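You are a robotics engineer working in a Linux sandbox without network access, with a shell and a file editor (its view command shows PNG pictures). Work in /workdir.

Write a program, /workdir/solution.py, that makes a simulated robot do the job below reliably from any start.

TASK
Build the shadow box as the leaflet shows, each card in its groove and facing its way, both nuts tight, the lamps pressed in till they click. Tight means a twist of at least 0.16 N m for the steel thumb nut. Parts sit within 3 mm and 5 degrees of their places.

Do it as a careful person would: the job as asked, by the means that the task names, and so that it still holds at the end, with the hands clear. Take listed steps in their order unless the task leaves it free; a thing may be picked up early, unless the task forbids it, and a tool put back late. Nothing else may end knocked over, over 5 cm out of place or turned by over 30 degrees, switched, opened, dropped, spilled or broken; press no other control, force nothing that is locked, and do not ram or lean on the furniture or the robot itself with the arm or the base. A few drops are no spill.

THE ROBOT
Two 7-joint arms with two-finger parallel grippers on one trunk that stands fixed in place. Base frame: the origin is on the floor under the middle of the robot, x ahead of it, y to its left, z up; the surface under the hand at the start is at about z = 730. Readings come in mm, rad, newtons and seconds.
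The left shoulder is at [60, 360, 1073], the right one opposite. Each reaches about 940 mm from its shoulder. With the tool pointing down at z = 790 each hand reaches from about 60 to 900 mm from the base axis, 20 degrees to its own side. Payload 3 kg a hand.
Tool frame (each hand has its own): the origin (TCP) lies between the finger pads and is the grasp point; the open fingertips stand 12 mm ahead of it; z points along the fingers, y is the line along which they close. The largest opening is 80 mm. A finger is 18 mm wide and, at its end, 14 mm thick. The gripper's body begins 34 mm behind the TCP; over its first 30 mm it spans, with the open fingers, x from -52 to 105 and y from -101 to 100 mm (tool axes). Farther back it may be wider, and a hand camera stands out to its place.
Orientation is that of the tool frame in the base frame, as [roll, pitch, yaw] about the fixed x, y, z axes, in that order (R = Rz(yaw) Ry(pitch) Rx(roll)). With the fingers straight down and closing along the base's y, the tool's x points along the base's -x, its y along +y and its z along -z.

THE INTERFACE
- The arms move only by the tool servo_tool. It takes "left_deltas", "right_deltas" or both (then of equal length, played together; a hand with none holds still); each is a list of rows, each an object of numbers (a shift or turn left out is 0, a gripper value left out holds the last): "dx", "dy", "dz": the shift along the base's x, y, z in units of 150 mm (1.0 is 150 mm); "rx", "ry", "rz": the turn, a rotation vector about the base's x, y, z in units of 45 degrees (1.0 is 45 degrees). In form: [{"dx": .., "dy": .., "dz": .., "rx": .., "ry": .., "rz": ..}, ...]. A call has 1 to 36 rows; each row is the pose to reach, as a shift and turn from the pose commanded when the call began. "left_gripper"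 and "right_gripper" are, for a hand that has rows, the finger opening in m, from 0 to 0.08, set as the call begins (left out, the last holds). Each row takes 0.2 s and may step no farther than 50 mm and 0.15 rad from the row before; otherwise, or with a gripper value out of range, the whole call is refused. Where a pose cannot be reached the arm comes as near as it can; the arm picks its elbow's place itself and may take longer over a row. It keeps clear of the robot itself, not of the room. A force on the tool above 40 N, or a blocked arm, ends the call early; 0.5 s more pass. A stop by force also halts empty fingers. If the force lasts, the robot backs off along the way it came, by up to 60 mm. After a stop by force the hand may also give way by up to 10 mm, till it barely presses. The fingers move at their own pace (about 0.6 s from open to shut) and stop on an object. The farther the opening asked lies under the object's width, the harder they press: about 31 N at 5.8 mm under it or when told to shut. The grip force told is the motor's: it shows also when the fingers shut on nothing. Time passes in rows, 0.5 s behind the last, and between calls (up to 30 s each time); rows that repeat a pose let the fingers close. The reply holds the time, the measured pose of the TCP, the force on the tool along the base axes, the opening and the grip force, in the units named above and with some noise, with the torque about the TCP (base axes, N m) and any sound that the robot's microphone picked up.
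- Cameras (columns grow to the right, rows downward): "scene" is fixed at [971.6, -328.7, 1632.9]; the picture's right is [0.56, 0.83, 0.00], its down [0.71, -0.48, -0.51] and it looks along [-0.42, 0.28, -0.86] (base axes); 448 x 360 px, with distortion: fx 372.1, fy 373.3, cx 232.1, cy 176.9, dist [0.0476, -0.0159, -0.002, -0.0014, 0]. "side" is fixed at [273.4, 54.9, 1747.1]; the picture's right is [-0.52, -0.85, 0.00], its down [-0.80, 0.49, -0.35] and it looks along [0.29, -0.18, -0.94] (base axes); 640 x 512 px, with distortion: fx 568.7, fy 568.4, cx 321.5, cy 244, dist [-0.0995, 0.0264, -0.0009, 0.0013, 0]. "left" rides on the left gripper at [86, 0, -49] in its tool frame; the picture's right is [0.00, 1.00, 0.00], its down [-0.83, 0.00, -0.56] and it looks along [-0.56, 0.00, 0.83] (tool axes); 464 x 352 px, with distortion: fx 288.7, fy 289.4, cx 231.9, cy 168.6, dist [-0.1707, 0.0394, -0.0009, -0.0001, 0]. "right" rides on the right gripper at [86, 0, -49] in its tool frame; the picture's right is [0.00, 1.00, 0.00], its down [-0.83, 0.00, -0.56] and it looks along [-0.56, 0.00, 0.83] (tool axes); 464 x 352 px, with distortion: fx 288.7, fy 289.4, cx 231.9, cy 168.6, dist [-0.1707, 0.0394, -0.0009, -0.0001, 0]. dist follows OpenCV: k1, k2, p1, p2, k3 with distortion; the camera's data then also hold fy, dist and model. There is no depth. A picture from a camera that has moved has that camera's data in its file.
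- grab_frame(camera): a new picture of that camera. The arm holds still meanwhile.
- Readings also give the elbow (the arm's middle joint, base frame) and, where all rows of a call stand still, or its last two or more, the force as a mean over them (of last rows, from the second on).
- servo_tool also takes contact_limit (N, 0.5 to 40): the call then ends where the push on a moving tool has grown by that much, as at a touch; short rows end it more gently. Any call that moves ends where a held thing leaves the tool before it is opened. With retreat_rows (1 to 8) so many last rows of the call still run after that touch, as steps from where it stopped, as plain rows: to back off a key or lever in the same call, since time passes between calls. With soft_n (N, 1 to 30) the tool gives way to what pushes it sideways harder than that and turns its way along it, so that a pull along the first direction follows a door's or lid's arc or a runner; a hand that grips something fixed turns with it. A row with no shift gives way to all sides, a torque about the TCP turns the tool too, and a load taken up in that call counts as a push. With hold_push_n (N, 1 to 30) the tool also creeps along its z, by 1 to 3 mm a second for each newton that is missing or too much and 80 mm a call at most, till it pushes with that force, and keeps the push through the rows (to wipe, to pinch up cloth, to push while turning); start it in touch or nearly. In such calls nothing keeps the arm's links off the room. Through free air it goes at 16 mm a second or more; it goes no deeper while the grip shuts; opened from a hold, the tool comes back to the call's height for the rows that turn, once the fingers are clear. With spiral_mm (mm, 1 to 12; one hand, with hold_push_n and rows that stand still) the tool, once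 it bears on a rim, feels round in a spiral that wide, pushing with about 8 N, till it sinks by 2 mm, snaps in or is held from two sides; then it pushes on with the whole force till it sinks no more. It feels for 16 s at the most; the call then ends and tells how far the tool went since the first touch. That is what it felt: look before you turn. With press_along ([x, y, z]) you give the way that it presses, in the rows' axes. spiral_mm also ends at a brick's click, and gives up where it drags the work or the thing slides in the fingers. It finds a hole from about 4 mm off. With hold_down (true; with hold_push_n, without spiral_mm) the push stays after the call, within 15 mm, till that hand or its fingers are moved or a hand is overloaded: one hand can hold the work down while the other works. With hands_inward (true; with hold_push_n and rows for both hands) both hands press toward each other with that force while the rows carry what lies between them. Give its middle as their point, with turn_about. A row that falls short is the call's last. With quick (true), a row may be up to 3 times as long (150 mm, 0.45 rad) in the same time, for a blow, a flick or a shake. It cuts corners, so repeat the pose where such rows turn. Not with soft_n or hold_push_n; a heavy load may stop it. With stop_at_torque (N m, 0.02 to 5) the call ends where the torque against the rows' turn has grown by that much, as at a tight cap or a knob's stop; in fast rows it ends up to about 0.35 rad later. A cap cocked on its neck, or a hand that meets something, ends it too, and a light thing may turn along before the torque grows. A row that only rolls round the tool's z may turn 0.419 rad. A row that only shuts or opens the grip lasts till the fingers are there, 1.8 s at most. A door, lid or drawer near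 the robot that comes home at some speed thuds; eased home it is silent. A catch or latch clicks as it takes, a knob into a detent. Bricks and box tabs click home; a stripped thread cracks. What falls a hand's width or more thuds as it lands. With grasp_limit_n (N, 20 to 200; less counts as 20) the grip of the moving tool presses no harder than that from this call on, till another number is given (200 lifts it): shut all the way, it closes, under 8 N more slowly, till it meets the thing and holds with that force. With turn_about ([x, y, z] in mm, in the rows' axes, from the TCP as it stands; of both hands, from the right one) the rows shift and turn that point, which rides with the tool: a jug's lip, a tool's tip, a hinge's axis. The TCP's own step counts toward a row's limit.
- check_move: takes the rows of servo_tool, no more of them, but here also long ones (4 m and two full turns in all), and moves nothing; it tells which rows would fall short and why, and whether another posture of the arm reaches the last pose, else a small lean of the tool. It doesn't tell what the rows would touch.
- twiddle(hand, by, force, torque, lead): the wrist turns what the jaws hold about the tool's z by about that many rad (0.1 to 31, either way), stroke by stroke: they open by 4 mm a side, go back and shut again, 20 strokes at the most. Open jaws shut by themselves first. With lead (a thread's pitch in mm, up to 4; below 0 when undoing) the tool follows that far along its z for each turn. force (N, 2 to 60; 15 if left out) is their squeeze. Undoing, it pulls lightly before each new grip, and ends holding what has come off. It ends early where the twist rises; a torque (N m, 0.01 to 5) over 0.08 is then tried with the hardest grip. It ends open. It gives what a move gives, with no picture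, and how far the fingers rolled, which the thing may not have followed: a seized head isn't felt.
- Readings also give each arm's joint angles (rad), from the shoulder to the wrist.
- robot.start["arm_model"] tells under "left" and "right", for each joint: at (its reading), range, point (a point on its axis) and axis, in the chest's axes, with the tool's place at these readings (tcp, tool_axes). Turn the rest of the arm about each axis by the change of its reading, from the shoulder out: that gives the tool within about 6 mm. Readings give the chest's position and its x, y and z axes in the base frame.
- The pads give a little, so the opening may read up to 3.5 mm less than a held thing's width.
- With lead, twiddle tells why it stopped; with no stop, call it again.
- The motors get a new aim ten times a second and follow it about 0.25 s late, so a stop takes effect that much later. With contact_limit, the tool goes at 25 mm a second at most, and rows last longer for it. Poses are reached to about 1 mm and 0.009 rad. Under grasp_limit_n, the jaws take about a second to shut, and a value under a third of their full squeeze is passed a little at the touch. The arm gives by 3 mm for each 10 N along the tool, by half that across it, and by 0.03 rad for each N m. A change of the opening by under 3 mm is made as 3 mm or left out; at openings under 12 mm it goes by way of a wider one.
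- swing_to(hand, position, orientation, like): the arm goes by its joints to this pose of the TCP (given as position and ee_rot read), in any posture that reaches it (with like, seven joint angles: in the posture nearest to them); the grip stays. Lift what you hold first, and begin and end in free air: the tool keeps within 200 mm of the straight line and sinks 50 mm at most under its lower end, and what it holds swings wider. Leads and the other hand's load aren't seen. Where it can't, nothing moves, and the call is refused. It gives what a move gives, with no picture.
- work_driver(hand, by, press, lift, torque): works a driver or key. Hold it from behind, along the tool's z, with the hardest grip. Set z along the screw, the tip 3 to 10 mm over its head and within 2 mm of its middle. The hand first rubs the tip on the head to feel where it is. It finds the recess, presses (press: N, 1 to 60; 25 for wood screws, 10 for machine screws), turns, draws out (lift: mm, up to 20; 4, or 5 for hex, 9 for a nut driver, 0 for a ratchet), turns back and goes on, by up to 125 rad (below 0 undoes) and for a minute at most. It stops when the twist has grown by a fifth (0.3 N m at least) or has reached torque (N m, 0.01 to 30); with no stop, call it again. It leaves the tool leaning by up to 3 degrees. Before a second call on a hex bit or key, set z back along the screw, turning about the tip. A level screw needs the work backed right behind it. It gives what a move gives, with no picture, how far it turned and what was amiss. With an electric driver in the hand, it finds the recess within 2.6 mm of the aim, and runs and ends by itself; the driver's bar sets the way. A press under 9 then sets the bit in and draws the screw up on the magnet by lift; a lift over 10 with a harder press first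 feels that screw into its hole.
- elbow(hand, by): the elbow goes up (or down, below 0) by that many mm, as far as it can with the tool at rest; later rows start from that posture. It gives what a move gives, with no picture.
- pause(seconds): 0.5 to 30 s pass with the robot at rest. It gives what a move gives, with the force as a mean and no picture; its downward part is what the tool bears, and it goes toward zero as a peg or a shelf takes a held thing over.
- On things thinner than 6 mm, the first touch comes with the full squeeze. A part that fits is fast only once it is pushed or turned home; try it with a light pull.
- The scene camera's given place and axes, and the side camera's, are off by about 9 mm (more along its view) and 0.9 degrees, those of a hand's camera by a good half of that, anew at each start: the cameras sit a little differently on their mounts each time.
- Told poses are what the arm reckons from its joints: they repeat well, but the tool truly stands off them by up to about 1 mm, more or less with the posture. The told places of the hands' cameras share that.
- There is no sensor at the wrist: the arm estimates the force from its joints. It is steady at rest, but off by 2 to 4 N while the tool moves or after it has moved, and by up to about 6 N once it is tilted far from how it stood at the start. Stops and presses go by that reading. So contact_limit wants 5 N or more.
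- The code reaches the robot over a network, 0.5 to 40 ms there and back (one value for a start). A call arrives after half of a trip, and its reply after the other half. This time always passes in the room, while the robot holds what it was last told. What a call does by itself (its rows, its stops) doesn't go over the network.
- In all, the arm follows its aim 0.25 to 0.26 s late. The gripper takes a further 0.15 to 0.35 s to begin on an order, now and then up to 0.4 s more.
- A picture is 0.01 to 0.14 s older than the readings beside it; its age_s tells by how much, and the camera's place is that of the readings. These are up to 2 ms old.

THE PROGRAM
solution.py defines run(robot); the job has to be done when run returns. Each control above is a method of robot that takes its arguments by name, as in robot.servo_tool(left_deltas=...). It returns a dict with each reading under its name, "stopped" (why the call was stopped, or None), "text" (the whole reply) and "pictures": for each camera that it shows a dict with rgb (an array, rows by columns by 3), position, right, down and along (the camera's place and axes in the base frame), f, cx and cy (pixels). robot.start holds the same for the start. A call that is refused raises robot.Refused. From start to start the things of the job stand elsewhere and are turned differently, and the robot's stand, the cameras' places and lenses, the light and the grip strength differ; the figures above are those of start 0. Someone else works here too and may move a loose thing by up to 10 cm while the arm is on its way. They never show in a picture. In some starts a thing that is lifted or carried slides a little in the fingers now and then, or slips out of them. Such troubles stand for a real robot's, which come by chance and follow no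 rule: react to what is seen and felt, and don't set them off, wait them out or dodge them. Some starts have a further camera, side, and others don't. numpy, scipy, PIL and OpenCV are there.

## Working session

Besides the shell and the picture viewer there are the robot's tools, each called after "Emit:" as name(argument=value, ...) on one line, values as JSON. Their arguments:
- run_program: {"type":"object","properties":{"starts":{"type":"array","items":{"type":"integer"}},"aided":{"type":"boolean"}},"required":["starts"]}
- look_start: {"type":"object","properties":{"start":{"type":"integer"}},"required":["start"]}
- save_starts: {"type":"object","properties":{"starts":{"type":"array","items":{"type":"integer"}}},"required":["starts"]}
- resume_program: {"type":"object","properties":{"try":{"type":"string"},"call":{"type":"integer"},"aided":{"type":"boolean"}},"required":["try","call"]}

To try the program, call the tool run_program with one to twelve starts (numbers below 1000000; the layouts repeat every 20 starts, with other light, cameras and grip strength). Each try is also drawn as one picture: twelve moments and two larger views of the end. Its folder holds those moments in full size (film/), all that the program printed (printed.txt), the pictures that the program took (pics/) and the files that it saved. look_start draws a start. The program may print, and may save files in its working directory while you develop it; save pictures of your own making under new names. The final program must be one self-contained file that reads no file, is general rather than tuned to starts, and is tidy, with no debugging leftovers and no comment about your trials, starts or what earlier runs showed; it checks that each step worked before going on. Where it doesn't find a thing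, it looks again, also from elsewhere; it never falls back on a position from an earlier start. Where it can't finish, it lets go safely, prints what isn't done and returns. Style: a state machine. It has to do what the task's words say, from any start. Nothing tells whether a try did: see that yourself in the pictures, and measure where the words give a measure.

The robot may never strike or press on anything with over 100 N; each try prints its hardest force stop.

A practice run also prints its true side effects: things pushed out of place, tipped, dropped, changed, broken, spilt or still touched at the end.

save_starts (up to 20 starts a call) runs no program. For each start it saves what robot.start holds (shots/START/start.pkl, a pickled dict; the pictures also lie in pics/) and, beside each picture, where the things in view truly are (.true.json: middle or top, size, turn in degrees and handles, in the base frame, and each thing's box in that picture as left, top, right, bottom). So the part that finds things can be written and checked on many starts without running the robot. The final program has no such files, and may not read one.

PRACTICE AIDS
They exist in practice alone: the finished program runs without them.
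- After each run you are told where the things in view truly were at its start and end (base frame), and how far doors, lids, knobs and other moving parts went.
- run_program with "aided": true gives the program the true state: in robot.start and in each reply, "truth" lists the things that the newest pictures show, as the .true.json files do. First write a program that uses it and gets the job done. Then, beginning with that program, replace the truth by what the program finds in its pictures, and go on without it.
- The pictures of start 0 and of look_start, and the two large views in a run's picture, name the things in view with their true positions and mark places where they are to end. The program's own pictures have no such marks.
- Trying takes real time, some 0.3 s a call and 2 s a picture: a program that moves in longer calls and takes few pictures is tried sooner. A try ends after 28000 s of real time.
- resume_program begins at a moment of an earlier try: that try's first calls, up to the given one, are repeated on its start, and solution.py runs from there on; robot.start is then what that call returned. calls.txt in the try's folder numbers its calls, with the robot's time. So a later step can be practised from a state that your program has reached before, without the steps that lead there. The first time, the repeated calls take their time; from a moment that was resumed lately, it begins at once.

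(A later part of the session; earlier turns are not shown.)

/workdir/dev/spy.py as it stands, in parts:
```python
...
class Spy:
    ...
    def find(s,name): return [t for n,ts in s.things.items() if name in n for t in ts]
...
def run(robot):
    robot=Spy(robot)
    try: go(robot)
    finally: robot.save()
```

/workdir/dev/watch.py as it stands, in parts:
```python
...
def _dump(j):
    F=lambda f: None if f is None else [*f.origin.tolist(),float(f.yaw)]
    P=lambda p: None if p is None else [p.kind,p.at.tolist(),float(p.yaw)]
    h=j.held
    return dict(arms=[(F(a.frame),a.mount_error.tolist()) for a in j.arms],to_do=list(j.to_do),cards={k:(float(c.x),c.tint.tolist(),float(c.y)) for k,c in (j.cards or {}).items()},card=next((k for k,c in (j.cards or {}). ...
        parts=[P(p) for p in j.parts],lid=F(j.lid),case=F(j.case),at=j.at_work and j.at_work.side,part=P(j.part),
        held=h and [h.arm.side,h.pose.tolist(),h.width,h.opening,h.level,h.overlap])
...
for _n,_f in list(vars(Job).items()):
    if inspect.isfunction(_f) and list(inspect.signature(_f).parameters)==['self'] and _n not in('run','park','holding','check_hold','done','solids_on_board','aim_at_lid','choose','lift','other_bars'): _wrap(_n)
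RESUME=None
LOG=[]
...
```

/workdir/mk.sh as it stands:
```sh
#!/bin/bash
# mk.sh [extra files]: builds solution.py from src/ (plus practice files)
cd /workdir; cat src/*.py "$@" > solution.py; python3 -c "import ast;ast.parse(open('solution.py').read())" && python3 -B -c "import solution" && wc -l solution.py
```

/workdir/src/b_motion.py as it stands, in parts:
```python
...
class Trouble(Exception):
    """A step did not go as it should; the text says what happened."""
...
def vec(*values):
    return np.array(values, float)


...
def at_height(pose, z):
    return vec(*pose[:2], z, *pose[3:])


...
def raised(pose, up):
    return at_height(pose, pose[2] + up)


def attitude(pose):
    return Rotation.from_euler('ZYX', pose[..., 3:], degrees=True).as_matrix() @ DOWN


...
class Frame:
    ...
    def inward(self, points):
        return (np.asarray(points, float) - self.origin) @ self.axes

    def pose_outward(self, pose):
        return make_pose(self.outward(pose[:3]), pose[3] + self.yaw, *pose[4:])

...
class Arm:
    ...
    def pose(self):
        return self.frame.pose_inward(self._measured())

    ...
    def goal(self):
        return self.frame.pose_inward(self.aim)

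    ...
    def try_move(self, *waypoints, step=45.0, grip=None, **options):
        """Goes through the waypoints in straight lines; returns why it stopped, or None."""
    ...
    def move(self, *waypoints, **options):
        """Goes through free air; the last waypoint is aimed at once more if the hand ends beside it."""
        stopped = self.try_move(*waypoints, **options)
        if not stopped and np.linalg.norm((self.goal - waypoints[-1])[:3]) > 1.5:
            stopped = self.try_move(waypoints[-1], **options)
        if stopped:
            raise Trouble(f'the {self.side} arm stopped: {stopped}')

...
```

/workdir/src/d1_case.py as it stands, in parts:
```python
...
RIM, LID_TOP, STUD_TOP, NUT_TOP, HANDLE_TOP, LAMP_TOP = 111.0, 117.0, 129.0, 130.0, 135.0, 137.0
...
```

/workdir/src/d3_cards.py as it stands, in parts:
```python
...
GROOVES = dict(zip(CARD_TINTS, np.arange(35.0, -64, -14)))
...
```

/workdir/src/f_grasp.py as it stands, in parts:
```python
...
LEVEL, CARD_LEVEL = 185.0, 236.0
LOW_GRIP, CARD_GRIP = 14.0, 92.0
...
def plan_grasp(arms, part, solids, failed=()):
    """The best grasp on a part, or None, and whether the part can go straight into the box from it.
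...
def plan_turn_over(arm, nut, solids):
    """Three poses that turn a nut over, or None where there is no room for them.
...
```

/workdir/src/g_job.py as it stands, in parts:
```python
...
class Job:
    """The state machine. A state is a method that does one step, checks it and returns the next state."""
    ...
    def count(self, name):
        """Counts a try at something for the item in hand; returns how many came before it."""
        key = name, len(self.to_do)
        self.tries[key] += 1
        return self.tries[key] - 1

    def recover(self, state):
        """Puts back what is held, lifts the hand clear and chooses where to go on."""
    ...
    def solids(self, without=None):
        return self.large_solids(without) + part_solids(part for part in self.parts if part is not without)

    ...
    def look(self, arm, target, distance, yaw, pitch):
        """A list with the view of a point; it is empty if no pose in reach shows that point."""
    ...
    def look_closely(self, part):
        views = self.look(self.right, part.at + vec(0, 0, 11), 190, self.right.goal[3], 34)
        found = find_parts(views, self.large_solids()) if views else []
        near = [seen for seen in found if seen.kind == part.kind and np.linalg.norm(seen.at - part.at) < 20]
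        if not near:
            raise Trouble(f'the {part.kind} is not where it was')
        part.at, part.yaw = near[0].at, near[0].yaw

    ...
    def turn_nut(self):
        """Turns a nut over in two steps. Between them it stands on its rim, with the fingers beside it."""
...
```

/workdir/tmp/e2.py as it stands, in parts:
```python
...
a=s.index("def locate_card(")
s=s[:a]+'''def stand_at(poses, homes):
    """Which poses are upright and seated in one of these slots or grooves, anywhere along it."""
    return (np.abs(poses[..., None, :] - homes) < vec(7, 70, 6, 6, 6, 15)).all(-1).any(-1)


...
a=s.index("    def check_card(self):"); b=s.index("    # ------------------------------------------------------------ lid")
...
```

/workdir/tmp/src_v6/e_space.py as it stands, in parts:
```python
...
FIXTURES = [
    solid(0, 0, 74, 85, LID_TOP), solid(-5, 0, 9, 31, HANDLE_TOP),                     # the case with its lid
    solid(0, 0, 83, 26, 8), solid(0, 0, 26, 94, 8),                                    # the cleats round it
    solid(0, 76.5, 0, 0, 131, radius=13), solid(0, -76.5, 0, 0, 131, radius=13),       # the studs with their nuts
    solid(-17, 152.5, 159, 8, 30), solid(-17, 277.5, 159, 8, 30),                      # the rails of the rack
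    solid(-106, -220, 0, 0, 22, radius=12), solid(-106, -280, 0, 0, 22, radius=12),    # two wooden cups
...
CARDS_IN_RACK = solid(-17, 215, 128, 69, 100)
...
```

```bash
cd /workdir; cat > dev/ex_mix.py <<'EOF'
class Stop(Exception): pass
DROPPED=[]; RNG=[]; JOB=[]; MODE=[]
def _truth(j,name,tag):
    t=[u for u in j.robot.find(name.split()[0]) if u['size'][1]==2]
    print(tag,name,[(j.right.frame.inward(u['centre']).round(0).tolist(),u['yaw'],u['tilt']) for u in t])
_ins=Job.insert_card
def insert_card(j):
    name=j.to_do[0]
    if name in DROPPED: return _ins(j)
    DROPPED.append(name); a=j.held.arm
    if RNG[0].random()<0.4:
        h=RNG[0].uniform(10,100); a.move(raised(j.held.pose,h)); a.try_move(raised(j.held.pose,h+30),grip=14); j.held=None
        raise Trouble(f'DROP {name} {a.side} lift h={h:.0f}')
    f=RNG[0].uniform(0,0.8); f+=0.35*(f>0.45)
    at_rim=j.case.pose_outward(vec(GROOVES[name],0,RIM+CARD_GRIP,*j.held.pose[3:])); p0=a.goal; p1=at_height(at_rim,CARD_LEVEL)
    g=min(f,1); a.move(p0+(p1-p0)*max(g-0.25,0.001))
    a.try_move(p0+(p1-p0)*min(g+0.15,1),raised(p0+(p1-p0)*min(g+0.15,1),-10*(f>1)+0.1),grip=14); j.held=None
    raise Trouble(f'DROP {name} {a.side} f={f:.2f}')
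_lc=Job.locate
def locate(j,*a):
    _lc(j,*a); p=j.fallen
    _truth(j,j.card.name,f' {"find" if a else "search"} {p is not None and (p[:3]+42*attitude(p)[:,2],p[3:])} true'.replace('array',''))
    if j.count('loc')>3: raise Stop
Job.locate=locate
_pr=plan_rescue
def plan_rescue(*a):
    g=_pr(*a)
    if g[0] is None and JOB[0].count('nog')>0: raise Stop
    return g
def _done(j):
    n=j.to_do.pop(0)
    if n in GROOVES:
        _truth(j,n,'DONE')
        if len(DROPPED)>=3: raise Stop
    elif 'nut' in n:
        nuts(j,'DONE'); raise Stop
Job.done=_done
def nuts(j,tag): print(tag,[(j.right.frame.inward(t['centre']).round(1).tolist(),t['tilt']) for t in j.robot.find('nut')])
_lud=Job.lies_upside_down
def lud(j,g):
    arm=g.arm; b=arm.blocked
    def bl(*a):
        r=b(*a); print('  feel',r,round(arm.pose[2]-12,1)); return r
    arm.blocked=bl
    try: r=_lud(j,g)
    finally: del arm.blocked
    nuts(j,f'upside down? {r} at {j.part.at}'); return r
Job.lies_upside_down=lud
def flips(j):
    FIXTURES.append(CARDS_IN_RACK); j.to_do=j.to_do[8:]
    s=j.find_case
    while s.__name__!='take_part':
        try: s=s()
        except Trouble as e: print('T',e); s=j.recover(s)
    arm=j.right
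    ns=[p for p in j.parts if p.kind=='nut' and plan_grasp([arm],p,j.solids(p))[1] and plan_turn_over(arm,p,j.solids(p))]
    print('nuts',[p.at for p in j.parts if p.kind=='nut'],'turnable',[p.at for p in ns])
    for p in ns:
        j.part=p; j.look_closely(p)
        try: j.turn_nut()
        except Trouble as e: print('T',e); j.recover(j.turn_nut)
        j.look(arm,p.at+vec(0,0,11),190,arm.goal[3],34); nuts(j,'turned')
    if ns: j.run(j.survey)
def go(robot):
    robot.states=[]; robot.log=open('states.txt','w'); LOG.append(robot.log); j=Job(robot); JOB.append(j)
    seed=int(abs(robot.start['right_position'][0]*10+robot.start['left_position'][1]*10))+SEED; RNG.append(np.random.default_rng(seed))
    try:
        if RNG[0].random()<0.42: print('FLIPS'); flips(j)
        else:
            Job.insert_card=insert_card
            names=list(GROOVES); first=int(RNG[0].integers(0,8)); j.to_do=names[first:]+names[:first]+j.to_do[8:]
            j.run(j.find_case)
    except Stop: pass
    finally: pickle.dump(_dump(j),open('job.pkl','wb')); pickle.dump(robot.states,open('states.pkl','wb'))
SEED=2
EOF
sed -i "s/'choose','lift','other_bars')/'choose','lift','other_bars','locate')/" dev/watch.py
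./mk.sh dev/spy.py dev/watch.py dev/ex_mix.py; python3 -c "import solution"
```

```text
2012 solution.py
```

Emit:
run_program(starts=[101,102,103,104,106,107,108,109,110,112,114,119], aided=true)

```text
start 101: the program ran to its end; ended at 425 s after 294 calls; force stops 0; side effects: none; picture: runs/035_start101/film.png
truly, at the start (base frame, mm): clear pane middle [525.0, 160.0, 789.0], turned -90.0 degrees; white scene card middle [417.0, 160.0, 789.0], turned -90.0 degrees; red scene card middle [345.0, 160.0, 789.0], turned -90.0 degrees; green scene card middle [561.0, 160.0, 789.0], turned -90.0 degrees; teal scene card middle [453.0, 160.0, 789.0], turned -90.0 degrees; grey scene card middle [381.0, 160.0, 789.0], turned -90.0 degrees; gold scene card middle [489.0, 160.0, 789.0], turned -90.0 degrees; blue scene card middle [597.0, 160.0, 789.0], turned -90.0 degrees; shadow box lid middle [548.0, -270.0, 751.0], turned -90.0 degrees; steel thumb nut middle [324.0, -285.0, 745.0], turned -98.0 degrees; push-in lamp middle [369.0, -158.0, 750.0], turned -9.0 degrees; steel thumb nut middle [379.0, -59.0, 745.0], turned 3.0 degrees; push-in lamp middle [367.0, -303.0, 750.0], turned -24.0 degrees; shadow box case middle [488.0, -55.0, 803.0], turned -90.0 degrees; shadow box leaflet middle [756.0, -55.0, 872.0], turned -90.0 degrees; orange peg stamp middle [654.0, -412.0, 758.0], turned -90.0 degrees
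truly, at the end (base frame, mm): clear pane middle [525.0, 160.0, 789.0], turned -90.0 degrees; white scene card middle [439.0, -54.0, 799.0], turned -90.0 degrees; red scene card middle [454.0, -54.0, 799.0], turned -90.0 degrees; green scene card middle [468.0, -54.0, 799.0], turned -90.0 degrees; teal scene card middle [453.0, 160.0, 789.0], turned -90.0 degrees; grey scene card middle [381.0, 160.0, 789.0], turned -90.0 degrees; gold scene card middle [489.0, 160.0, 789.0], turned -90.0 degrees; blue scene card middle [597.0, 160.0, 789.0], turned -90.0 degrees; shadow box lid middle [548.0, -270.0, 751.0], turned -90.0 degrees; steel thumb nut middle [324.0, -285.0, 745.0], turned -98.0 degrees; push-in lamp middle [369.0, -158.0, 750.0], turned -9.0 degrees; steel thumb nut middle [379.0, -59.0, 745.0], turned 3.0 degrees; push-in lamp middle [367.0, -303.0, 750.0], turned -24.0 degrees; shadow box case middle [489.0, -55.0, 803.0], turned -90.0 degrees; shadow box project board middle [577.0, -55.0, 749.0], turned -90.0 degrees; folded green t-shirt middle [467.0, -568.0, 744.0], turned -91.0 degrees
insert_card: DROP green card right lift h=65
 find (([ 72.2, 216.6,  51.6]), ([89.8,  1.4, -1.5])) true green card [([72.0, 217.0, 50.0], -90.0, 2)]
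DONE green card [([-21.0, 1.0, 60.0], -90.0, 0)]
insert_card: DROP red card right lift h=37
 find (([-143.3,  213.6,   50. ]), ([90.3, -0.3,  0.2])) true red card [([-144.0, 213.0, 50.0], -90.0, 0)]
DONE red card [([-35.0, 1.0, 60.0], -90.0, 0)]
HEARD 229 326.5 thud
insert_card: DROP white card left f=0.10
 find (([-74.9, 185.6,  55.3]), ([90.2,  0.3, -3.2])) true white card [([-75.0, 185.0, 50.0], -90.0, 4)]
DONE white card [([-50.0, 1.0, 60.0], -90.0, 0)]

start 102: the program ran to its end; ended at 345 s after 227 calls; force stops 0; side effects: none; picture: runs/035_start102/film.png
truly, at the start (base frame, mm): clear pane middle [475.0, 210.0, 789.0], turned -90.0 degrees; white scene card middle [367.0, 210.0, 789.0], turned -90.0 degrees; red scene card middle [295.0, 210.0, 789.0], turned -90.0 degrees; green scene card middle [511.0, 210.0, 789.0], turned -90.0 degrees; teal scene card middle [403.0, 210.0, 789.0], turned -90.0 degrees; grey scene card middle [331.0, 210.0, 789.0], turned -90.0 degrees; gold scene card middle [439.0, 210.0, 789.0], turned -90.0 degrees; blue scene card middle [547.0, 210.0, 789.0], turned -90.0 degrees; shadow box lid middle [498.0, -220.0, 751.0], turned -90.0 degrees; steel thumb nut middle [274.0, -210.0, 745.0], turned 167.0 degrees; push-in lamp middle [283.0, -290.0, 750.0], turned -139.0 degrees; steel thumb nut middle [268.0, 63.0, 745.0], turned 30.0 degrees; push-in lamp middle [355.0, -266.0, 750.0], turned 134.0 degrees; orange peg stamp middle [604.0, -362.0, 758.0], turned -90.0 degrees; green peg stamp middle [604.0, -415.0, 758.0], turned -90.0 degrees; shadow box leaflet middle [706.0, -5.0, 872.0], turned -90.0 degrees
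truly, at the end (base frame, mm): clear pane middle [475.0, 210.0, 789.0], turned -90.0 degrees; white scene card middle [367.0, 210.0, 789.0], turned -90.0 degrees; red scene card middle [296.0, 210.0, 789.0], turned -90.0 degrees; green scene card middle [511.0, 210.0, 789.0], turned -90.0 degrees; teal scene card middle [402.0, 210.0, 789.0], turned -90.0 degrees; grey scene card middle [331.0, 210.0, 789.0], turned -90.0 degrees; gold scene card middle [418.0, 217.0, 812.0], turned -90.0 degrees; blue scene card middle [474.0, -4.0, 799.0], turned -90.0 degrees; shadow box lid middle [498.0, -220.0, 751.0], turned -90.0 degrees; steel thumb nut middle [274.0, -210.0, 745.0], turned 167.0 degrees; push-in lamp middle [282.0, -288.0, 750.0], turned 135.0 degrees; steel thumb nut middle [268.0, 63.0, 745.0], turned 30.0 degrees; push-in lamp middle [357.0, -264.0, 750.0], turned 47.0 degrees; shadow box leaflet middle [706.0, -5.0, 872.0], turned -90.0 degrees; shadow box case middle [439.0, -4.0, 803.0], turned -90.0 degrees; shadow box project board middle [527.0, -5.0, 749.0], turned -90.0 degrees
insert_card: DROP blue card right f=0.98
 find (([ 49.1,   7.9, 125.7]), ([ 92.8, -40.8,  -2.8])) true blue card [([48.0, 7.0, 126.0], -88.0, 40)]
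DONE blue card [([35.0, -0.0, 61.0], -90.0, 0)]
insert_card: DROP gold card right lift h=84
 find (([-19.7, 220.5,  74.8]), ([ 88.8,   2.6, -32.1])) true gold card [([-21.0, 221.0, 74.0], -90.0, 29)]
rescue_card: the fingers met something on their way down
 find (([-19.6, 219.4,  74.7]), ([ 89. ,   2.2, -32.4])) true gold card [([-21.0, 221.0, 74.0], -90.0, 29)]
rescue_card: the fingers met something on their way down
 find (([-19.9, 220.5,  74.8]), ([ 88.7,   1.7, -32.1])) true gold card [([-21.0, 221.0, 74.0], -90.0, 29)]
rescue_card: the fingers met something on their way down
 find (([-19.9, 220.5,  75.2]), ([ 88.8,   1.9, -32.2])) true gold card [([-21.0, 221.0, 74.0], -90.0, 29)]
rescue_card: the fingers met something on their way down
 find (([-19.9, 220.4,  75.3]), ([ 88.9,   2. , -32. ])) true gold card [([-21.0, 221.0, 74.0], -90.0, 29)]

start 103: the program ran to its end; ended at 404 s after 142 calls; force stops 0; side effects: sb nut is still touched; picture: runs/035_start103/film.png
truly, at the start (base frame, mm): clear pane middle [575.0, 160.0, 789.0], turned -90.0 degrees; white scene card middle [467.0, 160.0, 789.0], turned -90.0 degrees; red scene card middle [395.0, 160.0, 789.0], turned -90.0 degrees; green scene card middle [611.0, 160.0, 789.0], turned -90.0 degrees; teal scene card middle [503.0, 160.0, 789.0], turned -90.0 degrees; grey scene card middle [431.0, 160.0, 789.0], turned -90.0 degrees; gold scene card middle [539.0, 160.0, 789.0], turned -90.0 degrees; blue scene card middle [647.0, 160.0, 789.0], turned -90.0 degrees; shadow box lid middle [598.0, -270.0, 751.0], turned -90.0 degrees; steel thumb nut middle [369.0, -213.0, 745.0], turned 142.0 degrees; push-in lamp middle [485.0, -299.0, 750.0], turned -15.0 degrees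; steel thumb nut middle [379.0, -99.0, 745.0], turned -11.0 degrees; push-in lamp middle [471.0, -336.0, 750.0], turned 100.0 degrees; shadow box case middle [538.0, -55.0, 803.0], turned -90.0 degrees; orange peg stamp middle [704.0, -412.0, 758.0], turned -90.0 degrees
truly, at the end (base frame, mm): clear pane middle [575.0, 160.0, 789.0], turned -90.0 degrees; white scene card middle [467.0, 160.0, 789.0], turned -90.0 degrees; red scene card middle [395.0, 160.0, 789.0], turned -90.0 degrees; green scene card middle [611.0, 160.0, 789.0], turned -90.0 degrees; teal scene card middle [503.0, 160.0, 789.0], turned -90.0 degrees; grey scene card middle [431.0, 160.0, 789.0], turned -90.0 degrees; gold scene card middle [539.0, 160.0, 789.0], turned -90.0 degrees; blue scene card middle [647.0, 160.0, 789.0], turned -90.0 degrees; shadow box lid middle [537.0, -55.0, 862.0], turned -90.0 degrees; steel thumb nut middle [537.0, -131.0, 862.0], turned 30.0 degrees; push-in lamp middle [486.0, -297.0, 750.0], turned 71.0 degrees; steel thumb nut middle [379.0, -99.0, 745.0], turned -11.0 degrees; push-in lamp middle [472.0, -336.0, 750.0], turned 9.0 degrees; shadow box case middle [538.0, -55.0, 803.0], turned -90.0 degrees; shadow box project board middle [627.0, -55.0, 749.0], turned -90.0 degrees; shadow box leaflet middle [806.0, -55.0, 872.0], turned -90.0 degrees
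FLIPS
nuts [array([-168.9, -159. ,    0. ]), array([-159.8,  -44.9,    0. ])] turnable [array([-168.9, -159. ,    0. ])]
T the fingers stand 0.0 mm apart on a thing of 25 mm
turned [([-166.5, -119.6, 7.0], 0), ([-157.7, -43.6, 7.0], 0)]
  feel True 13.6
upside down? False at [-167.1 -120.8    0. ] [([-166.5, -119.6, 7.0], 0), ([-157.7, -43.6, 7.0], 0)]
DONE [([0.3, -75.2, 124.0], 0), ([-157.7, -43.6, 7.0], 0)]

start 104: the program ran to its end; ended at 522 s after 350 calls; force stops 0; side effects: none; picture: runs/035_start104/film.png
truly, at the start (base frame, mm): clear pane middle [575.0, 210.0, 789.0], turned -90.0 degrees; white scene card middle [467.0, 210.0, 789.0], turned -90.0 degrees; red scene card middle [395.0, 210.0, 789.0], turned -90.0 degrees; green scene card middle [611.0, 210.0, 789.0], turned -90.0 degrees; teal scene card middle [503.0, 210.0, 789.0], turned -90.0 degrees; grey scene card middle [431.0, 210.0, 789.0], turned -90.0 degrees; gold scene card middle [539.0, 210.0, 789.0], turned -90.0 degrees; blue scene card middle [647.0, 210.0, 789.0], turned -90.0 degrees; shadow box lid middle [598.0, -220.0, 751.0], turned -90.0 degrees; steel thumb nut middle [414.0, -45.0, 745.0], turned 57.0 degrees; push-in lamp middle [437.0, 4.0, 750.0], turned 88.0 degrees; steel thumb nut middle [489.0, -191.0, 745.0], turned -130.0 degrees; push-in lamp middle [369.0, -261.0, 750.0], turned 129.0 degrees; shadow box case middle [538.0, -5.0, 803.0], turned -90.0 degrees; shadow box leaflet middle [806.0, -5.0, 872.0], turned -90.0 degrees; shadow box project board middle [627.0, -5.0, 749.0], turned -90.0 degrees
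truly, at the end (base frame, mm): clear pane middle [476.0, -5.0, 799.0], turned -90.0 degrees; white scene card middle [467.0, 210.0, 789.0], turned -90.0 degrees; red scene card middle [395.0, 210.0, 789.0], turned -90.0 degrees; green scene card middle [611.0, 210.0, 789.0], turned -90.0 degrees; teal scene card middle [503.0, 210.0, 789.0], turned -90.0 degrees; grey scene card middle [431.0, 210.0, 789.0], turned -90.0 degrees; gold scene card middle [560.0, -4.0, 799.0], turned -90.0 degrees; blue scene card middle [574.0, -5.0, 799.0], turned -90.0 degrees; shadow box lid middle [598.0, -220.0, 751.0], turned -90.0 degrees; steel thumb nut middle [414.0, -45.0, 745.0], turned 57.0 degrees; push-in lamp middle [439.0, 4.0, 750.0], turned -1.0 degrees; steel thumb nut middle [489.0, -191.0, 745.0], turned -130.0 degrees; push-in lamp middle [370.0, -260.0, 750.0], turned 41.0 degrees; shadow box case middle [538.0, -5.0, 803.0], turned -90.0 degrees; shadow box project board middle [627.0, -5.0, 749.0], turned -90.0 degrees; folded green t-shirt middle [518.0, -518.0, 744.0], turned -91.0 degrees
insert_card: DROP pane right lift h=81
 find False true pane [([37.0, 212.0, 50.0], -90.0, 0)]
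DONE pane [([-62.0, 0.0, 60.0], -90.0, 0)]
insert_card: DROP blue card left f=0.80
 find (([ 13. , 119.6, 116.4]), ([ 78.7,  17.3, -76.8])) true blue card [([13.0, 120.0, 115.0], -102.0, 78)]
DONE blue card [([35.0, 0.0, 60.0], -90.0, 0)]
take_card: the left arm stopped: stopped in row 3 (left hand): the held thing left the tool; the commanded pose is now the measured one
 find (([ -1.3, 215.1,  54.6]), ([90.3,  0.3,  1.6])) true gold card [([1.0, 216.0, 50.0], -90.0, 0)]
insert_card: DROP gold card right lift h=93
 find (([ -1.1, 218. ,  55.1]), ([89.8,  0.9,  1.9])) true gold card [([1.0, 220.0, 50.0], -90.0, 0)]
DONE gold card [([22.0, 1.0, 60.0], -90.0, 0)]

start 106: the program ran to its end; ended at 432 s after 290 calls; force stops 0; side effects: none; picture: runs/035_start106/film.png
truly, at the start (base frame, mm): clear pane middle [525.0, 210.0, 789.0], turned -90.0 degrees; white scene card middle [417.0, 210.0, 789.0], turned -90.0 degrees; red scene card middle [345.0, 210.0, 789.0], turned -90.0 degrees; green scene card middle [561.0, 210.0, 789.0], turned -90.0 degrees; teal scene card middle [453.0, 210.0, 789.0], turned -90.0 degrees; grey scene card middle [381.0, 210.0, 789.0], turned -90.0 degrees; gold scene card middle [489.0, 210.0, 789.0], turned -90.0 degrees; blue scene card middle [597.0, 210.0, 789.0], turned -90.0 degrees; shadow box lid middle [548.0, -220.0, 751.0], turned -90.0 degrees; steel thumb nut middle [346.0, -220.0, 745.0], turned -21.0 degrees; push-in lamp middle [380.0, 52.0, 750.0], turned -137.0 degrees; steel thumb nut middle [605.0, -106.0, 745.0], turned 63.0 degrees; push-in lamp middle [428.0, -227.0, 750.0], turned 134.0 degrees; orange peg stamp middle [654.0, -362.0, 758.0], turned -90.0 degrees; green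 peg stamp middle [654.0, -415.0, 758.0], turned -90.0 degrees; purple peg stamp middle [654.0, -468.0, 758.0], turned -90.0 degrees
truly, at the end (base frame, mm): clear pane middle [525.0, 210.0, 789.0], turned -90.0 degrees; white scene card middle [417.0, 210.0, 789.0], turned -90.0 degrees; red scene card middle [453.0, -4.0, 799.0], turned -90.0 degrees; green scene card middle [467.0, -5.0, 799.0], turned -90.0 degrees; teal scene card middle [480.0, -4.0, 799.0], turned -90.0 degrees; grey scene card middle [382.0, 210.0, 789.0], turned -90.0 degrees; gold scene card middle [489.0, 210.0, 789.0], turned -90.0 degrees; blue scene card middle [597.0, 210.0, 789.0], turned -90.0 degrees; shadow box lid middle [548.0, -220.0, 751.0], turned -90.0 degrees; steel thumb nut middle [346.0, -220.0, 745.0], turned -21.0 degrees; push-in lamp middle [381.0, 51.0, 750.0], turned -47.0 degrees; steel thumb nut middle [605.0, -106.0, 745.0], turned 63.0 degrees; push-in lamp middle [430.0, -226.0, 750.0], turned 46.0 degrees; shadow box case middle [488.0, -5.0, 803.0], turned -90.0 degrees; shadow box project board middle [577.0, -5.0, 749.0], turned -90.0 degrees; shadow box leaflet middle [756.0, -5.0, 872.0], turned -90.0 degrees
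HEARD 78 117.6 thud
insert_card: DROP teal card right lift h=96
 find (([-34.9, 221.3,  50.4]), ([90.2,  0.7, -0.6])) true teal card [([-34.0, 221.0, 50.0], -90.0, 0)]
DONE teal card [([-7.0, 0.0, 60.0], -90.0, 0)]
insert_card: DROP green card left lift h=16
 find (([ 75.2, 217.6,  52.8]), ([90.2,  0.3, -1.5])) true green card [([74.0, 218.0, 50.0], -90.0, 0)]
DONE green card [([-21.0, -1.0, 60.0], -90.0, 0)]
HEARD 225 334.9 thud
insert_card: DROP red card right f=0.04
 find (([-113. ,  196.3,   66.7]), ([97.9, 19.6, 15.2])) true red card [([-112.0, 196.0, 69.0], -83.0, 25)]
DONE red card [([-34.0, 1.0, 60.0], -90.0, 0)]

start 107: the program ran to its end; ended at 139 s after 88 calls; force stops 0; side effects: none; picture: runs/035_start107/film.png
truly, at the start (base frame, mm): clear pane middle [575.0, 210.0, 789.0], turned -90.0 degrees; white scene card middle [467.0, 210.0, 789.0], turned -90.0 degrees; red scene card middle [395.0, 210.0, 789.0], turned -90.0 degrees; green scene card middle [611.0, 210.0, 789.0], turned -90.0 degrees; teal scene card middle [503.0, 210.0, 789.0], turned -90.0 degrees; grey scene card middle [431.0, 210.0, 789.0], turned -90.0 degrees; gold scene card middle [539.0, 210.0, 789.0], turned -90.0 degrees; blue scene card middle [647.0, 210.0, 789.0], turned -90.0 degrees; shadow box lid middle [598.0, -220.0, 751.0], turned -90.0 degrees; steel thumb nut middle [420.0, 25.0, 745.0], turned 174.0 degrees; push-in lamp middle [425.0, -193.0, 750.0], turned -106.0 degrees; steel thumb nut middle [387.0, -257.0, 745.0], turned 58.0 degrees; push-in lamp middle [384.0, -207.0, 750.0], turned -113.0 degrees; shadow box case middle [538.0, -5.0, 803.0], turned -90.0 degrees; shadow box project board middle [627.0, -5.0, 749.0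], turned -90.0 degrees; shadow box leaflet middle [806.0, -5.0, 872.0], turned -90.0 degrees
truly, at the end (base frame, mm): clear pane middle [575.0, 210.0, 789.0], turned -90.0 degrees; white scene card middle [467.0, 210.0, 789.0], turned -90.0 degrees; red scene card middle [395.0, 210.0, 789.0], turned -90.0 degrees; green scene card middle [611.0, 210.0, 789.0], turned -90.0 degrees; teal scene card middle [503.0, 210.0, 789.0], turned -90.0 degrees; grey scene card middle [431.0, 210.0, 789.0], turned -90.0 degrees; gold scene card middle [539.0, 210.0, 789.0], turned -90.0 degrees; blue scene card middle [647.0, 210.0, 789.0], turned -90.0 degrees; shadow box lid middle [537.0, -5.0, 862.0], turned -90.0 degrees; steel thumb nut middle [420.0, 25.0, 745.0], turned 174.0 degrees; push-in lamp middle [424.0, -193.0, 750.0], turned 165.0 degrees; steel thumb nut middle [387.0, -257.0, 745.0], turned 58.0 degrees; push-in lamp middle [382.0, -206.0, 750.0], turned 158.0 degrees; shadow box case middle [538.0, -5.0, 803.0], turned -90.0 degrees; shadow box project board middle [627.0, -5.0, 749.0], turned -90.0 degrees; shadow box leaflet middle [806.0, -5.0, 872.0], turned -90.0 degrees
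FLIPS
nuts [array([-118.1,   29.2,    0. ]), array([-150.4, -253.3,    0. ])] turnable []

start 108: the program ran to its end; ended at 140 s after 87 calls; force stops 0; side effects: none; picture: runs/035_start108/film.png
truly, at the start (base frame, mm): clear pane middle [475.0, 310.0, 789.0], turned -90.0 degrees; white scene card middle [367.0, 310.0, 789.0], turned -90.0 degrees; red scene card middle [295.0, 310.0, 789.0], turned -90.0 degrees; green scene card middle [511.0, 310.0, 789.0], turned -90.0 degrees; teal scene card middle [403.0, 310.0, 789.0], turned -90.0 degrees; grey scene card middle [331.0, 310.0, 789.0], turned -90.0 degrees; gold scene card middle [439.0, 310.0, 789.0], turned -90.0 degrees; blue scene card middle [547.0, 310.0, 789.0], turned -90.0 degrees; shadow box lid middle [498.0, -120.0, 751.0], turned -90.0 degrees; steel thumb nut middle [331.0, -9.0, 745.0], turned 174.0 degrees; push-in lamp middle [394.0, -37.0, 750.0], turned -59.0 degrees; steel thumb nut middle [280.0, 99.0, 745.0], turned -169.0 degrees; push-in lamp middle [300.0, -166.0, 750.0], turned 102.0 degrees; shadow box leaflet middle [706.0, 95.0, 872.0], turned -90.0 degrees; shadow box case middle [438.0, 95.0, 803.0], turned -90.0 degrees; shadow box project board middle [527.0, 95.0, 749.0], turned -90.0 degrees
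truly, at the end (base frame, mm): clear pane middle [475.0, 310.0, 789.0], turned -90.0 degrees; white scene card middle [367.0, 310.0, 789.0], turned -90.0 degrees; red scene card middle [295.0, 310.0, 789.0], turned -90.0 degrees; green scene card middle [511.0, 310.0, 789.0], turned -90.0 degrees; teal scene card middle [403.0, 310.0, 789.0], turned -90.0 degrees; grey scene card middle [331.0, 310.0, 789.0], turned -90.0 degrees; gold scene card middle [439.0, 310.0, 789.0], turned -90.0 degrees; blue scene card middle [547.0, 310.0, 789.0], turned -90.0 degrees; shadow box lid middle [437.0, 95.0, 862.0], turned -90.0 degrees; steel thumb nut middle [331.0, -9.0, 745.0], turned 174.0 degrees; push-in lamp middle [396.0, -36.0, 750.0], turned 29.0 degrees; steel thumb nut middle [280.0, 99.0, 745.0], turned -169.0 degrees; push-in lamp middle [302.0, -166.0, 750.0], turned 13.0 degrees; shadow box case middle [438.0, 95.0, 803.0], turned -90.0 degrees; shadow box project board middle [527.0, 95.0, 749.0], turned -90.0 degrees; shadow box leaflet middle [706.0, 95.0, 872.0], turned -90.0 degrees
FLIPS
nuts [array([-158.2,    3.4,    0. ]), array([-107.2, -104.6,    0. ])] turnable []

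start 109: the program ran to its end; ended at 494 s after 337 calls; force stops 0; side effects: sb red on the floor; picture: runs/035_start109/film.png
truly, at the start (base frame, mm): clear pane middle [575.0, 260.0, 789.0], turned -90.0 degrees; white scene card middle [467.0, 260.0, 789.0], turned -90.0 degrees; red scene card middle [395.0, 260.0, 789.0], turned -90.0 degrees; green scene card middle [611.0, 260.0, 789.0], turned -90.0 degrees; teal scene card middle [503.0, 260.0, 789.0], turned -90.0 degrees; grey scene card middle [431.0, 260.0, 789.0], turned -90.0 degrees; gold scene card middle [539.0, 260.0, 789.0], turned -90.0 degrees; blue scene card middle [647.0, 260.0, 789.0], turned -90.0 degrees; shadow box lid middle [580.0, -194.0, 751.0], turned -4.0 degrees; steel thumb nut middle [425.0, -75.0, 745.0], turned -9.0 degrees; push-in lamp middle [369.0, 139.0, 750.0], turned -78.0 degrees; steel thumb nut middle [601.0, -76.0, 745.0], turned 52.0 degrees; push-in lamp middle [380.0, -94.0, 750.0], turned -119.0 degrees; shadow box case middle [538.0, 45.0, 803.0], turned -90.0 degrees; shadow box project board middle [627.0, 45.0, 749.0], turned -90.0 degrees
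truly, at the end (base frame, mm): clear pane middle [575.0, 260.0, 789.0], turned -90.0 degrees; white scene card middle [467.0, 260.0, 789.0], turned -90.0 degrees; red scene card middle [159.0, 210.0, 28.0], turned -37.0 degrees; green scene card middle [517.0, 45.0, 799.0], turned -90.0 degrees; teal scene card middle [532.0, 45.0, 799.0], turned -90.0 degrees; grey scene card middle [431.0, 260.0, 789.0], turned -90.0 degrees; gold scene card middle [539.0, 260.0, 789.0], turned -90.0 degrees; blue scene card middle [647.0, 260.0, 789.0], turned -90.0 degrees; shadow box lid middle [580.0, -194.0, 751.0], turned -4.0 degrees; steel thumb nut middle [425.0, -75.0, 745.0], turned -9.0 degrees; push-in lamp middle [371.0, 140.0, 750.0], turned 10.0 degrees; steel thumb nut middle [601.0, -76.0, 745.0], turned 52.0 degrees; push-in lamp middle [381.0, -95.0, 750.0], turned -33.0 degrees; shadow box leaflet middle [806.0, 45.0, 872.0], turned -90.0 degrees; shadow box case middle [538.0, 45.0, 803.0], turned -90.0 degrees; folded green t-shirt middle [517.0, -468.0, 744.0], turned -91.0 degrees
insert_card: DROP teal card right lift h=25
 find (([-35.4, 219.9,  49.7]), ([89.9,  0.8, -2.5])) true teal card [([-36.0, 219.0, 50.0], -90.0, 2)]
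DONE teal card [([-7.0, -0.0, 60.0], -90.0, 0)]
insert_card: DROP green card left f=1.10
 find (([-15.7,   0.8, 134.6]), ([ 92.1, -26.7,  -6.8])) true green card [([-16.0, -0.0, 134.0], -88.0, 28)]
DONE green card [([-21.0, -1.0, 60.0], -90.0, 0)]
HEARD 220 343.3 thud
insert_card: DROP red card right f=0.04
HEARD 221 347.8 thud
 find False true red card [([-394.0, 166.0, -704.0], -57.0, 64)]
 search False true red card [([-393.0, 164.0, -704.0], -51.0, 61)]
search_card: the red card is not in sight
 search False true red card [([-380.0, 164.0, -711.0], -37.0, 58)]
search_card: the red card is not in sight
 search False true red card [([-380.0, 163.0, -711.0], -37.0, 58)]
search_card: the red card is not in sight
 search False true red card [([-379.0, 163.0, -711.0], -37.0, 58)]

start 110: the program ran to its end; ended at 410 s after 281 calls; force stops 0; side effects: none; picture: runs/035_start110/film.png
truly, at the start (base frame, mm): clear pane middle [525.0, 160.0, 789.0], turned -90.0 degrees; white scene card middle [417.0, 160.0, 789.0], turned -90.0 degrees; red scene card middle [345.0, 160.0, 789.0], turned -90.0 degrees; green scene card middle [561.0, 160.0, 789.0], turned -90.0 degrees; teal scene card middle [453.0, 160.0, 789.0], turned -90.0 degrees; grey scene card middle [381.0, 160.0, 789.0], turned -90.0 degrees; gold scene card middle [489.0, 160.0, 789.0], turned -90.0 degrees; blue scene card middle [597.0, 160.0, 789.0], turned -90.0 degrees; shadow box lid middle [545.0, -287.0, 751.0], turned 97.0 degrees; steel thumb nut middle [378.0, -139.0, 745.0], turned 111.0 degrees; push-in lamp middle [416.0, -241.0, 750.0], turned 110.0 degrees; steel thumb nut middle [433.0, -170.0, 745.0], turned 152.0 degrees; push-in lamp middle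 [353.0, -34.0, 750.0], turned -154.0 degrees; shadow box leaflet middle [756.0, -55.0, 872.0], turned -90.0 degrees; shadow box case middle [488.0, -55.0, 803.0], turned -90.0 degrees; shadow box project board middle [577.0, -55.0, 749.0], turned -90.0 degrees
truly, at the end (base frame, mm): clear pane middle [525.0, 160.0, 789.0], turned -90.0 degrees; white scene card middle [417.0, 160.0, 789.0], turned -90.0 degrees; red scene card middle [345.0, 160.0, 789.0], turned -90.0 degrees; green scene card middle [466.0, -54.0, 799.0], turned -90.0 degrees; teal scene card middle [481.0, -53.0, 799.0], turned -90.0 degrees; grey scene card middle [494.0, -54.0, 799.0], turned -90.0 degrees; gold scene card middle [489.0, 160.0, 789.0], turned -90.0 degrees; blue scene card middle [597.0, 160.0, 789.0], turned -90.0 degrees; shadow box lid middle [545.0, -287.0, 751.0], turned 97.0 degrees; steel thumb nut middle [378.0, -139.0, 745.0], turned 111.0 degrees; push-in lamp middle [417.0, -241.0, 750.0], turned 20.0 degrees; steel thumb nut middle [433.0, -170.0, 745.0], turned 152.0 degrees; push-in lamp middle [354.0, -36.0, 750.0], turned -65.0 degrees; shadow box case middle [488.0, -54.0, 803.0], turned -90.0 degrees; shadow box project board middle [577.0, -55.0, 749.0], turned -90.0 degrees; folded green t-shirt middle [468.0, -568.0, 744.0], turned -91.0 degrees
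HEARD 77 118.2 thud
insert_card: DROP grey card right lift h=84
 find (([-113.2,  216.7,   51.9]), ([89.1,  2.4,  8.5])) true grey card [([-105.0, 213.0, 51.0], -90.0, 0)]
DONE grey card [([8.0, -1.0, 61.0], -90.0, 0)]
insert_card: DROP teal card left lift h=15
 find (([-37.4, 217. ,  49.1]), ([90.5, -0.6,  2.9])) true teal card [([-33.0, 215.0, 51.0], -90.0, 0)]
DONE teal card [([-5.0, 0.0, 61.0], -90.0, 0)]
HEARD 218 319.5 thud
insert_card: DROP green card left lift h=90
 find False true green card [([76.0, 206.0, 51.0], -90.0, 1)]
DONE green card [([-20.0, -1.0, 61.0], -90.0, 0)]

start 112: the program ran to its end; ended at 439 s after 163 calls; force stops 0; side effects: none; picture: runs/035_start112/film.png
truly, at the start (base frame, mm): clear pane middle [575.0, 210.0, 789.0], turned -90.0 degrees; white scene card middle [467.0, 210.0, 789.0], turned -90.0 degrees; red scene card middle [395.0, 210.0, 789.0], turned -90.0 degrees; green scene card middle [611.0, 210.0, 789.0], turned -90.0 degrees; teal scene card middle [503.0, 210.0, 789.0], turned -90.0 degrees; grey scene card middle [431.0, 210.0, 789.0], turned -90.0 degrees; gold scene card middle [539.0, 210.0, 789.0], turned -90.0 degrees; blue scene card middle [647.0, 210.0, 789.0], turned -90.0 degrees; shadow box lid middle [598.0, -220.0, 751.0], turned -90.0 degrees; steel thumb nut middle [492.0, -226.0, 745.0], turned -96.0 degrees; push-in lamp middle [374.0, -91.0, 750.0], turned 138.0 degrees; steel thumb nut middle [428.0, -143.0, 745.0], turned 111.0 degrees; push-in lamp middle [369.0, -35.0, 750.0], turned -170.0 degrees; shadow box case middle [538.0, -5.0, 803.0], turned -90.0 degrees; orange peg stamp middle [704.0, -362.0, 758.0], turned -90.0 degrees; shadow box project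 board middle [627.0, -5.0, 749.0], turned -90.0 degrees
truly, at the end (base frame, mm): clear pane middle [575.0, 210.0, 789.0], turned -90.0 degrees; white scene card middle [467.0, 210.0, 789.0], turned -90.0 degrees; red scene card middle [395.0, 210.0, 789.0], turned -90.0 degrees; green scene card middle [611.0, 210.0, 789.0], turned -90.0 degrees; teal scene card middle [503.0, 210.0, 789.0], turned -90.0 degrees; grey scene card middle [431.0, 210.0, 789.0], turned -90.0 degrees; gold scene card middle [539.0, 210.0, 789.0], turned -90.0 degrees; blue scene card middle [647.0, 210.0, 789.0], turned -90.0 degrees; shadow box lid middle [538.0, -6.0, 862.0], turned -91.0 degrees; steel thumb nut middle [494.0, -192.0, 751.0], turned -37.0 degrees; push-in lamp middle [376.0, -89.0, 750.0], turned 50.0 degrees; steel thumb nut middle [536.0, -82.0, 862.0], turned 77.0 degrees; push-in lamp middle [369.0, -33.0, 750.0], turned 100.0 degrees; shadow box case middle [538.0, -5.0, 803.0], turned -91.0 degrees; shadow box project board middle [627.0, -5.0, 749.0], turned -90.0 degrees; shadow box leaflet middle [806.0, -5.0, 872.0], turned -90.0 degrees
FLIPS
nuts [array([-109.9, -138.2,    0. ]), array([ -46.1, -221.1,    0. ])] turnable [array([ -46.1, -221.1,    0. ])]
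T the fingers stand 0.0 mm apart on a thing of 25 mm
turned [([-44.7, -188.2, 12.2], 90), ([-110.8, -139.3, 6.2], 0)]
  feel True 13.6
upside down? False at [-109.5 -138.1    0. ] [([-44.7, -188.2, 12.2], 90), ([-110.8, -139.3, 6.2], 0)]
DONE [([-44.7, -188.2, 12.2], 90), ([-3.0, -78.1, 123.2], 0)]

start 114: the program ran to its end; ended at 156 s after 103 calls; force stops 0; side effects: none; picture: runs/035_start114/film.png
truly, at the start (base frame, mm): clear pane middle [525.0, 160.0, 789.0], turned -90.0 degrees; white scene card middle [417.0, 160.0, 789.0], turned -90.0 degrees; red scene card middle [345.0, 160.0, 789.0], turned -90.0 degrees; green scene card middle [561.0, 160.0, 789.0], turned -90.0 degrees; teal scene card middle [453.0, 160.0, 789.0], turned -90.0 degrees; grey scene card middle [381.0, 160.0, 789.0], turned -90.0 degrees; gold scene card middle [489.0, 160.0, 789.0], turned -90.0 degrees; blue scene card middle [597.0, 160.0, 789.0], turned -90.0 degrees; shadow box lid middle [545.0, -298.0, 751.0], turned 91.0 degrees; steel thumb nut middle [429.0, -190.0, 745.0], turned 1.0 degrees; push-in lamp middle [386.0, -111.0, 750.0], turned 61.0 degrees; steel thumb nut middle [319.0, -90.0, 745.0], turned 160.0 degrees; push-in lamp middle [443.0, -349.0, 750.0], turned 97.0 degrees; orange peg stamp middle [654.0, -412.0, 758.0], turned -90.0 degrees; shadow box leaflet middle [756.0, -55.0, 872.0], turned -90.0 degrees; shadow box case middle [488.0, -55.0, 803.0], turned -90.0 degrees
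truly, at the end (base frame, mm): clear pane middle [525.0, 160.0, 789.0], turned -90.0 degrees; white scene card middle [417.0, 160.0, 789.0], turned -90.0 degrees; red scene card middle [345.0, 160.0, 789.0], turned -90.0 degrees; green scene card middle [561.0, 160.0, 789.0], turned -90.0 degrees; teal scene card middle [453.0, 160.0, 789.0], turned -90.0 degrees; grey scene card middle [480.0, -51.0, 865.0], turned -88.0 degrees; gold scene card middle [489.0, 160.0, 789.0], turned -90.0 degrees; blue scene card middle [597.0, 160.0, 789.0], turned -90.0 degrees; shadow box lid middle [545.0, -298.0, 751.0], turned 91.0 degrees; steel thumb nut middle [429.0, -190.0, 745.0], turned 1.0 degrees; push-in lamp middle [385.0, -110.0, 750.0], turned 144.0 degrees; steel thumb nut middle [319.0, -90.0, 745.0], turned 160.0 degrees; push-in lamp middle [441.0, -349.0, 750.0], turned -179.0 degrees; shadow box leaflet middle [756.0, -55.0, 872.0], turned -90.0 degrees; shadow box case middle [488.0, -55.0, 803.0], turned -90.0 degrees; shadow box project board middle [577.0, -55.0, 749.0], turned -90.0 degrees
insert_card: DROP grey card right f=1.12
 find (([-16. , 224.8,  62. ]), ([106.5,  -5.3,  -5.8])) true grey card [([-9.0, 5.0, 126.0], -88.0, 36)]
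rescue_card: there is no room to take the fallen grey card
 find (([-16.6, 225.6,  58.2]), ([106.2,  -5.5,  -8. ])) true grey card [([-9.0, 5.0, 126.0], -88.0, 36)]

start 119: the program ran to its end; ended at 299 s after 198 calls; force stops 0; side effects: none; picture: runs/035_start119/film.png
truly, at the start (base frame, mm): clear pane middle [625.0, 210.0, 789.0], turned -90.0 degrees; white scene card middle [517.0, 210.0, 789.0], turned -90.0 degrees; red scene card middle [445.0, 210.0, 789.0], turned -90.0 degrees; green scene card middle [661.0, 210.0, 789.0], turned -90.0 degrees; teal scene card middle [553.0, 210.0, 789.0], turned -90.0 degrees; grey scene card middle [481.0, 210.0, 789.0], turned -90.0 degrees; gold scene card middle [589.0, 210.0, 789.0], turned -90.0 degrees; blue scene card middle [697.0, 210.0, 789.0], turned -90.0 degrees; shadow box lid middle [648.0, -220.0, 751.0], turned -90.0 degrees; steel thumb nut middle [417.0, 23.0, 745.0], turned 139.0 degrees; push-in lamp middle [447.0, -170.0, 750.0], turned -118.0 degrees; steel thumb nut middle [446.0, -290.0, 745.0], turned 123.0 degrees; push-in lamp middle [464.0, -56.0, 750.0], turned 65.0 degrees; shadow box case middle [588.0, -5.0, 803.0], turned -90.0 degrees; shadow box project board middle [677.0, -5.0, 749.0], turned -90.0 degrees; shadow box leaflet middle [856.0, -5.0, 872.0], turned -90.0 degrees
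truly, at the end (base frame, mm): clear pane middle [626.0, 210.0, 789.0], turned -90.0 degrees; white scene card middle [517.0, 210.0, 789.0], turned -90.0 degrees; red scene card middle [445.0, 210.0, 789.0], turned -90.0 degrees; green scene card middle [661.0, 210.0, 789.0], turned -90.0 degrees; teal scene card middle [584.0, 143.0, 802.0], turned -55.0 degrees; grey scene card middle [595.0, -4.0, 799.0], turned -90.0 degrees; gold scene card middle [588.0, 211.0, 789.0], turned -90.0 degrees; blue scene card middle [697.0, 210.0, 789.0], turned -90.0 degrees; shadow box lid middle [648.0, -220.0, 751.0], turned -90.0 degrees; steel thumb nut middle [417.0, 23.0, 745.0], turned 139.0 degrees; push-in lamp middle [445.0, -169.0, 750.0], turned 153.0 degrees; steel thumb nut middle [446.0, -290.0, 745.0], turned 123.0 degrees; push-in lamp middle [463.0, -55.0, 750.0], turned 154.0 degrees; shadow box case middle [588.0, -5.0, 803.0], turned -90.0 degrees; shadow box leaflet middle [856.0, -5.0, 872.0], turned -90.0 degrees; shadow box project board middle [677.0, -5.0, 749.0], turned -90.0 degrees
HEARD 77 120.5 thud
insert_card: DROP gold card right lift h=96
 find (([  0.8, 214.1,  51.6]), ([89.5,  2.4,  0.5])) true gold card [([1.0, 214.0, 50.0], -90.0, 0)]
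DONE gold card [([1.0, 214.0, 50.0], -90.0, 0)]
insert_card: DROP grey card right f=1.04
 find (([ -7.9,   5. , 129.3]), ([ 88.9, -40.3,   4.5])) true grey card [([-9.0, 4.0, 127.0], -90.0, 40)]
DONE grey card [([7.0, -1.0, 60.0], -90.0, 0)]
HEARD 173 262.6 thud
insert_card: DROP teal card right f=0.27
 find (([ -3.1, 147.9,  62.2]), ([124.9, -17.2,  41.5])) true teal card [([-4.0, 146.0, 63.0], -55.0, 45)]
rescue_card: there is no room to take the fallen teal card
 find (([ -3.6, 147.6,  63.6]), ([125.2, -16.7,  41.2])) true teal card [([-4.0, 146.0, 63.0], -55.0, 45)]
```

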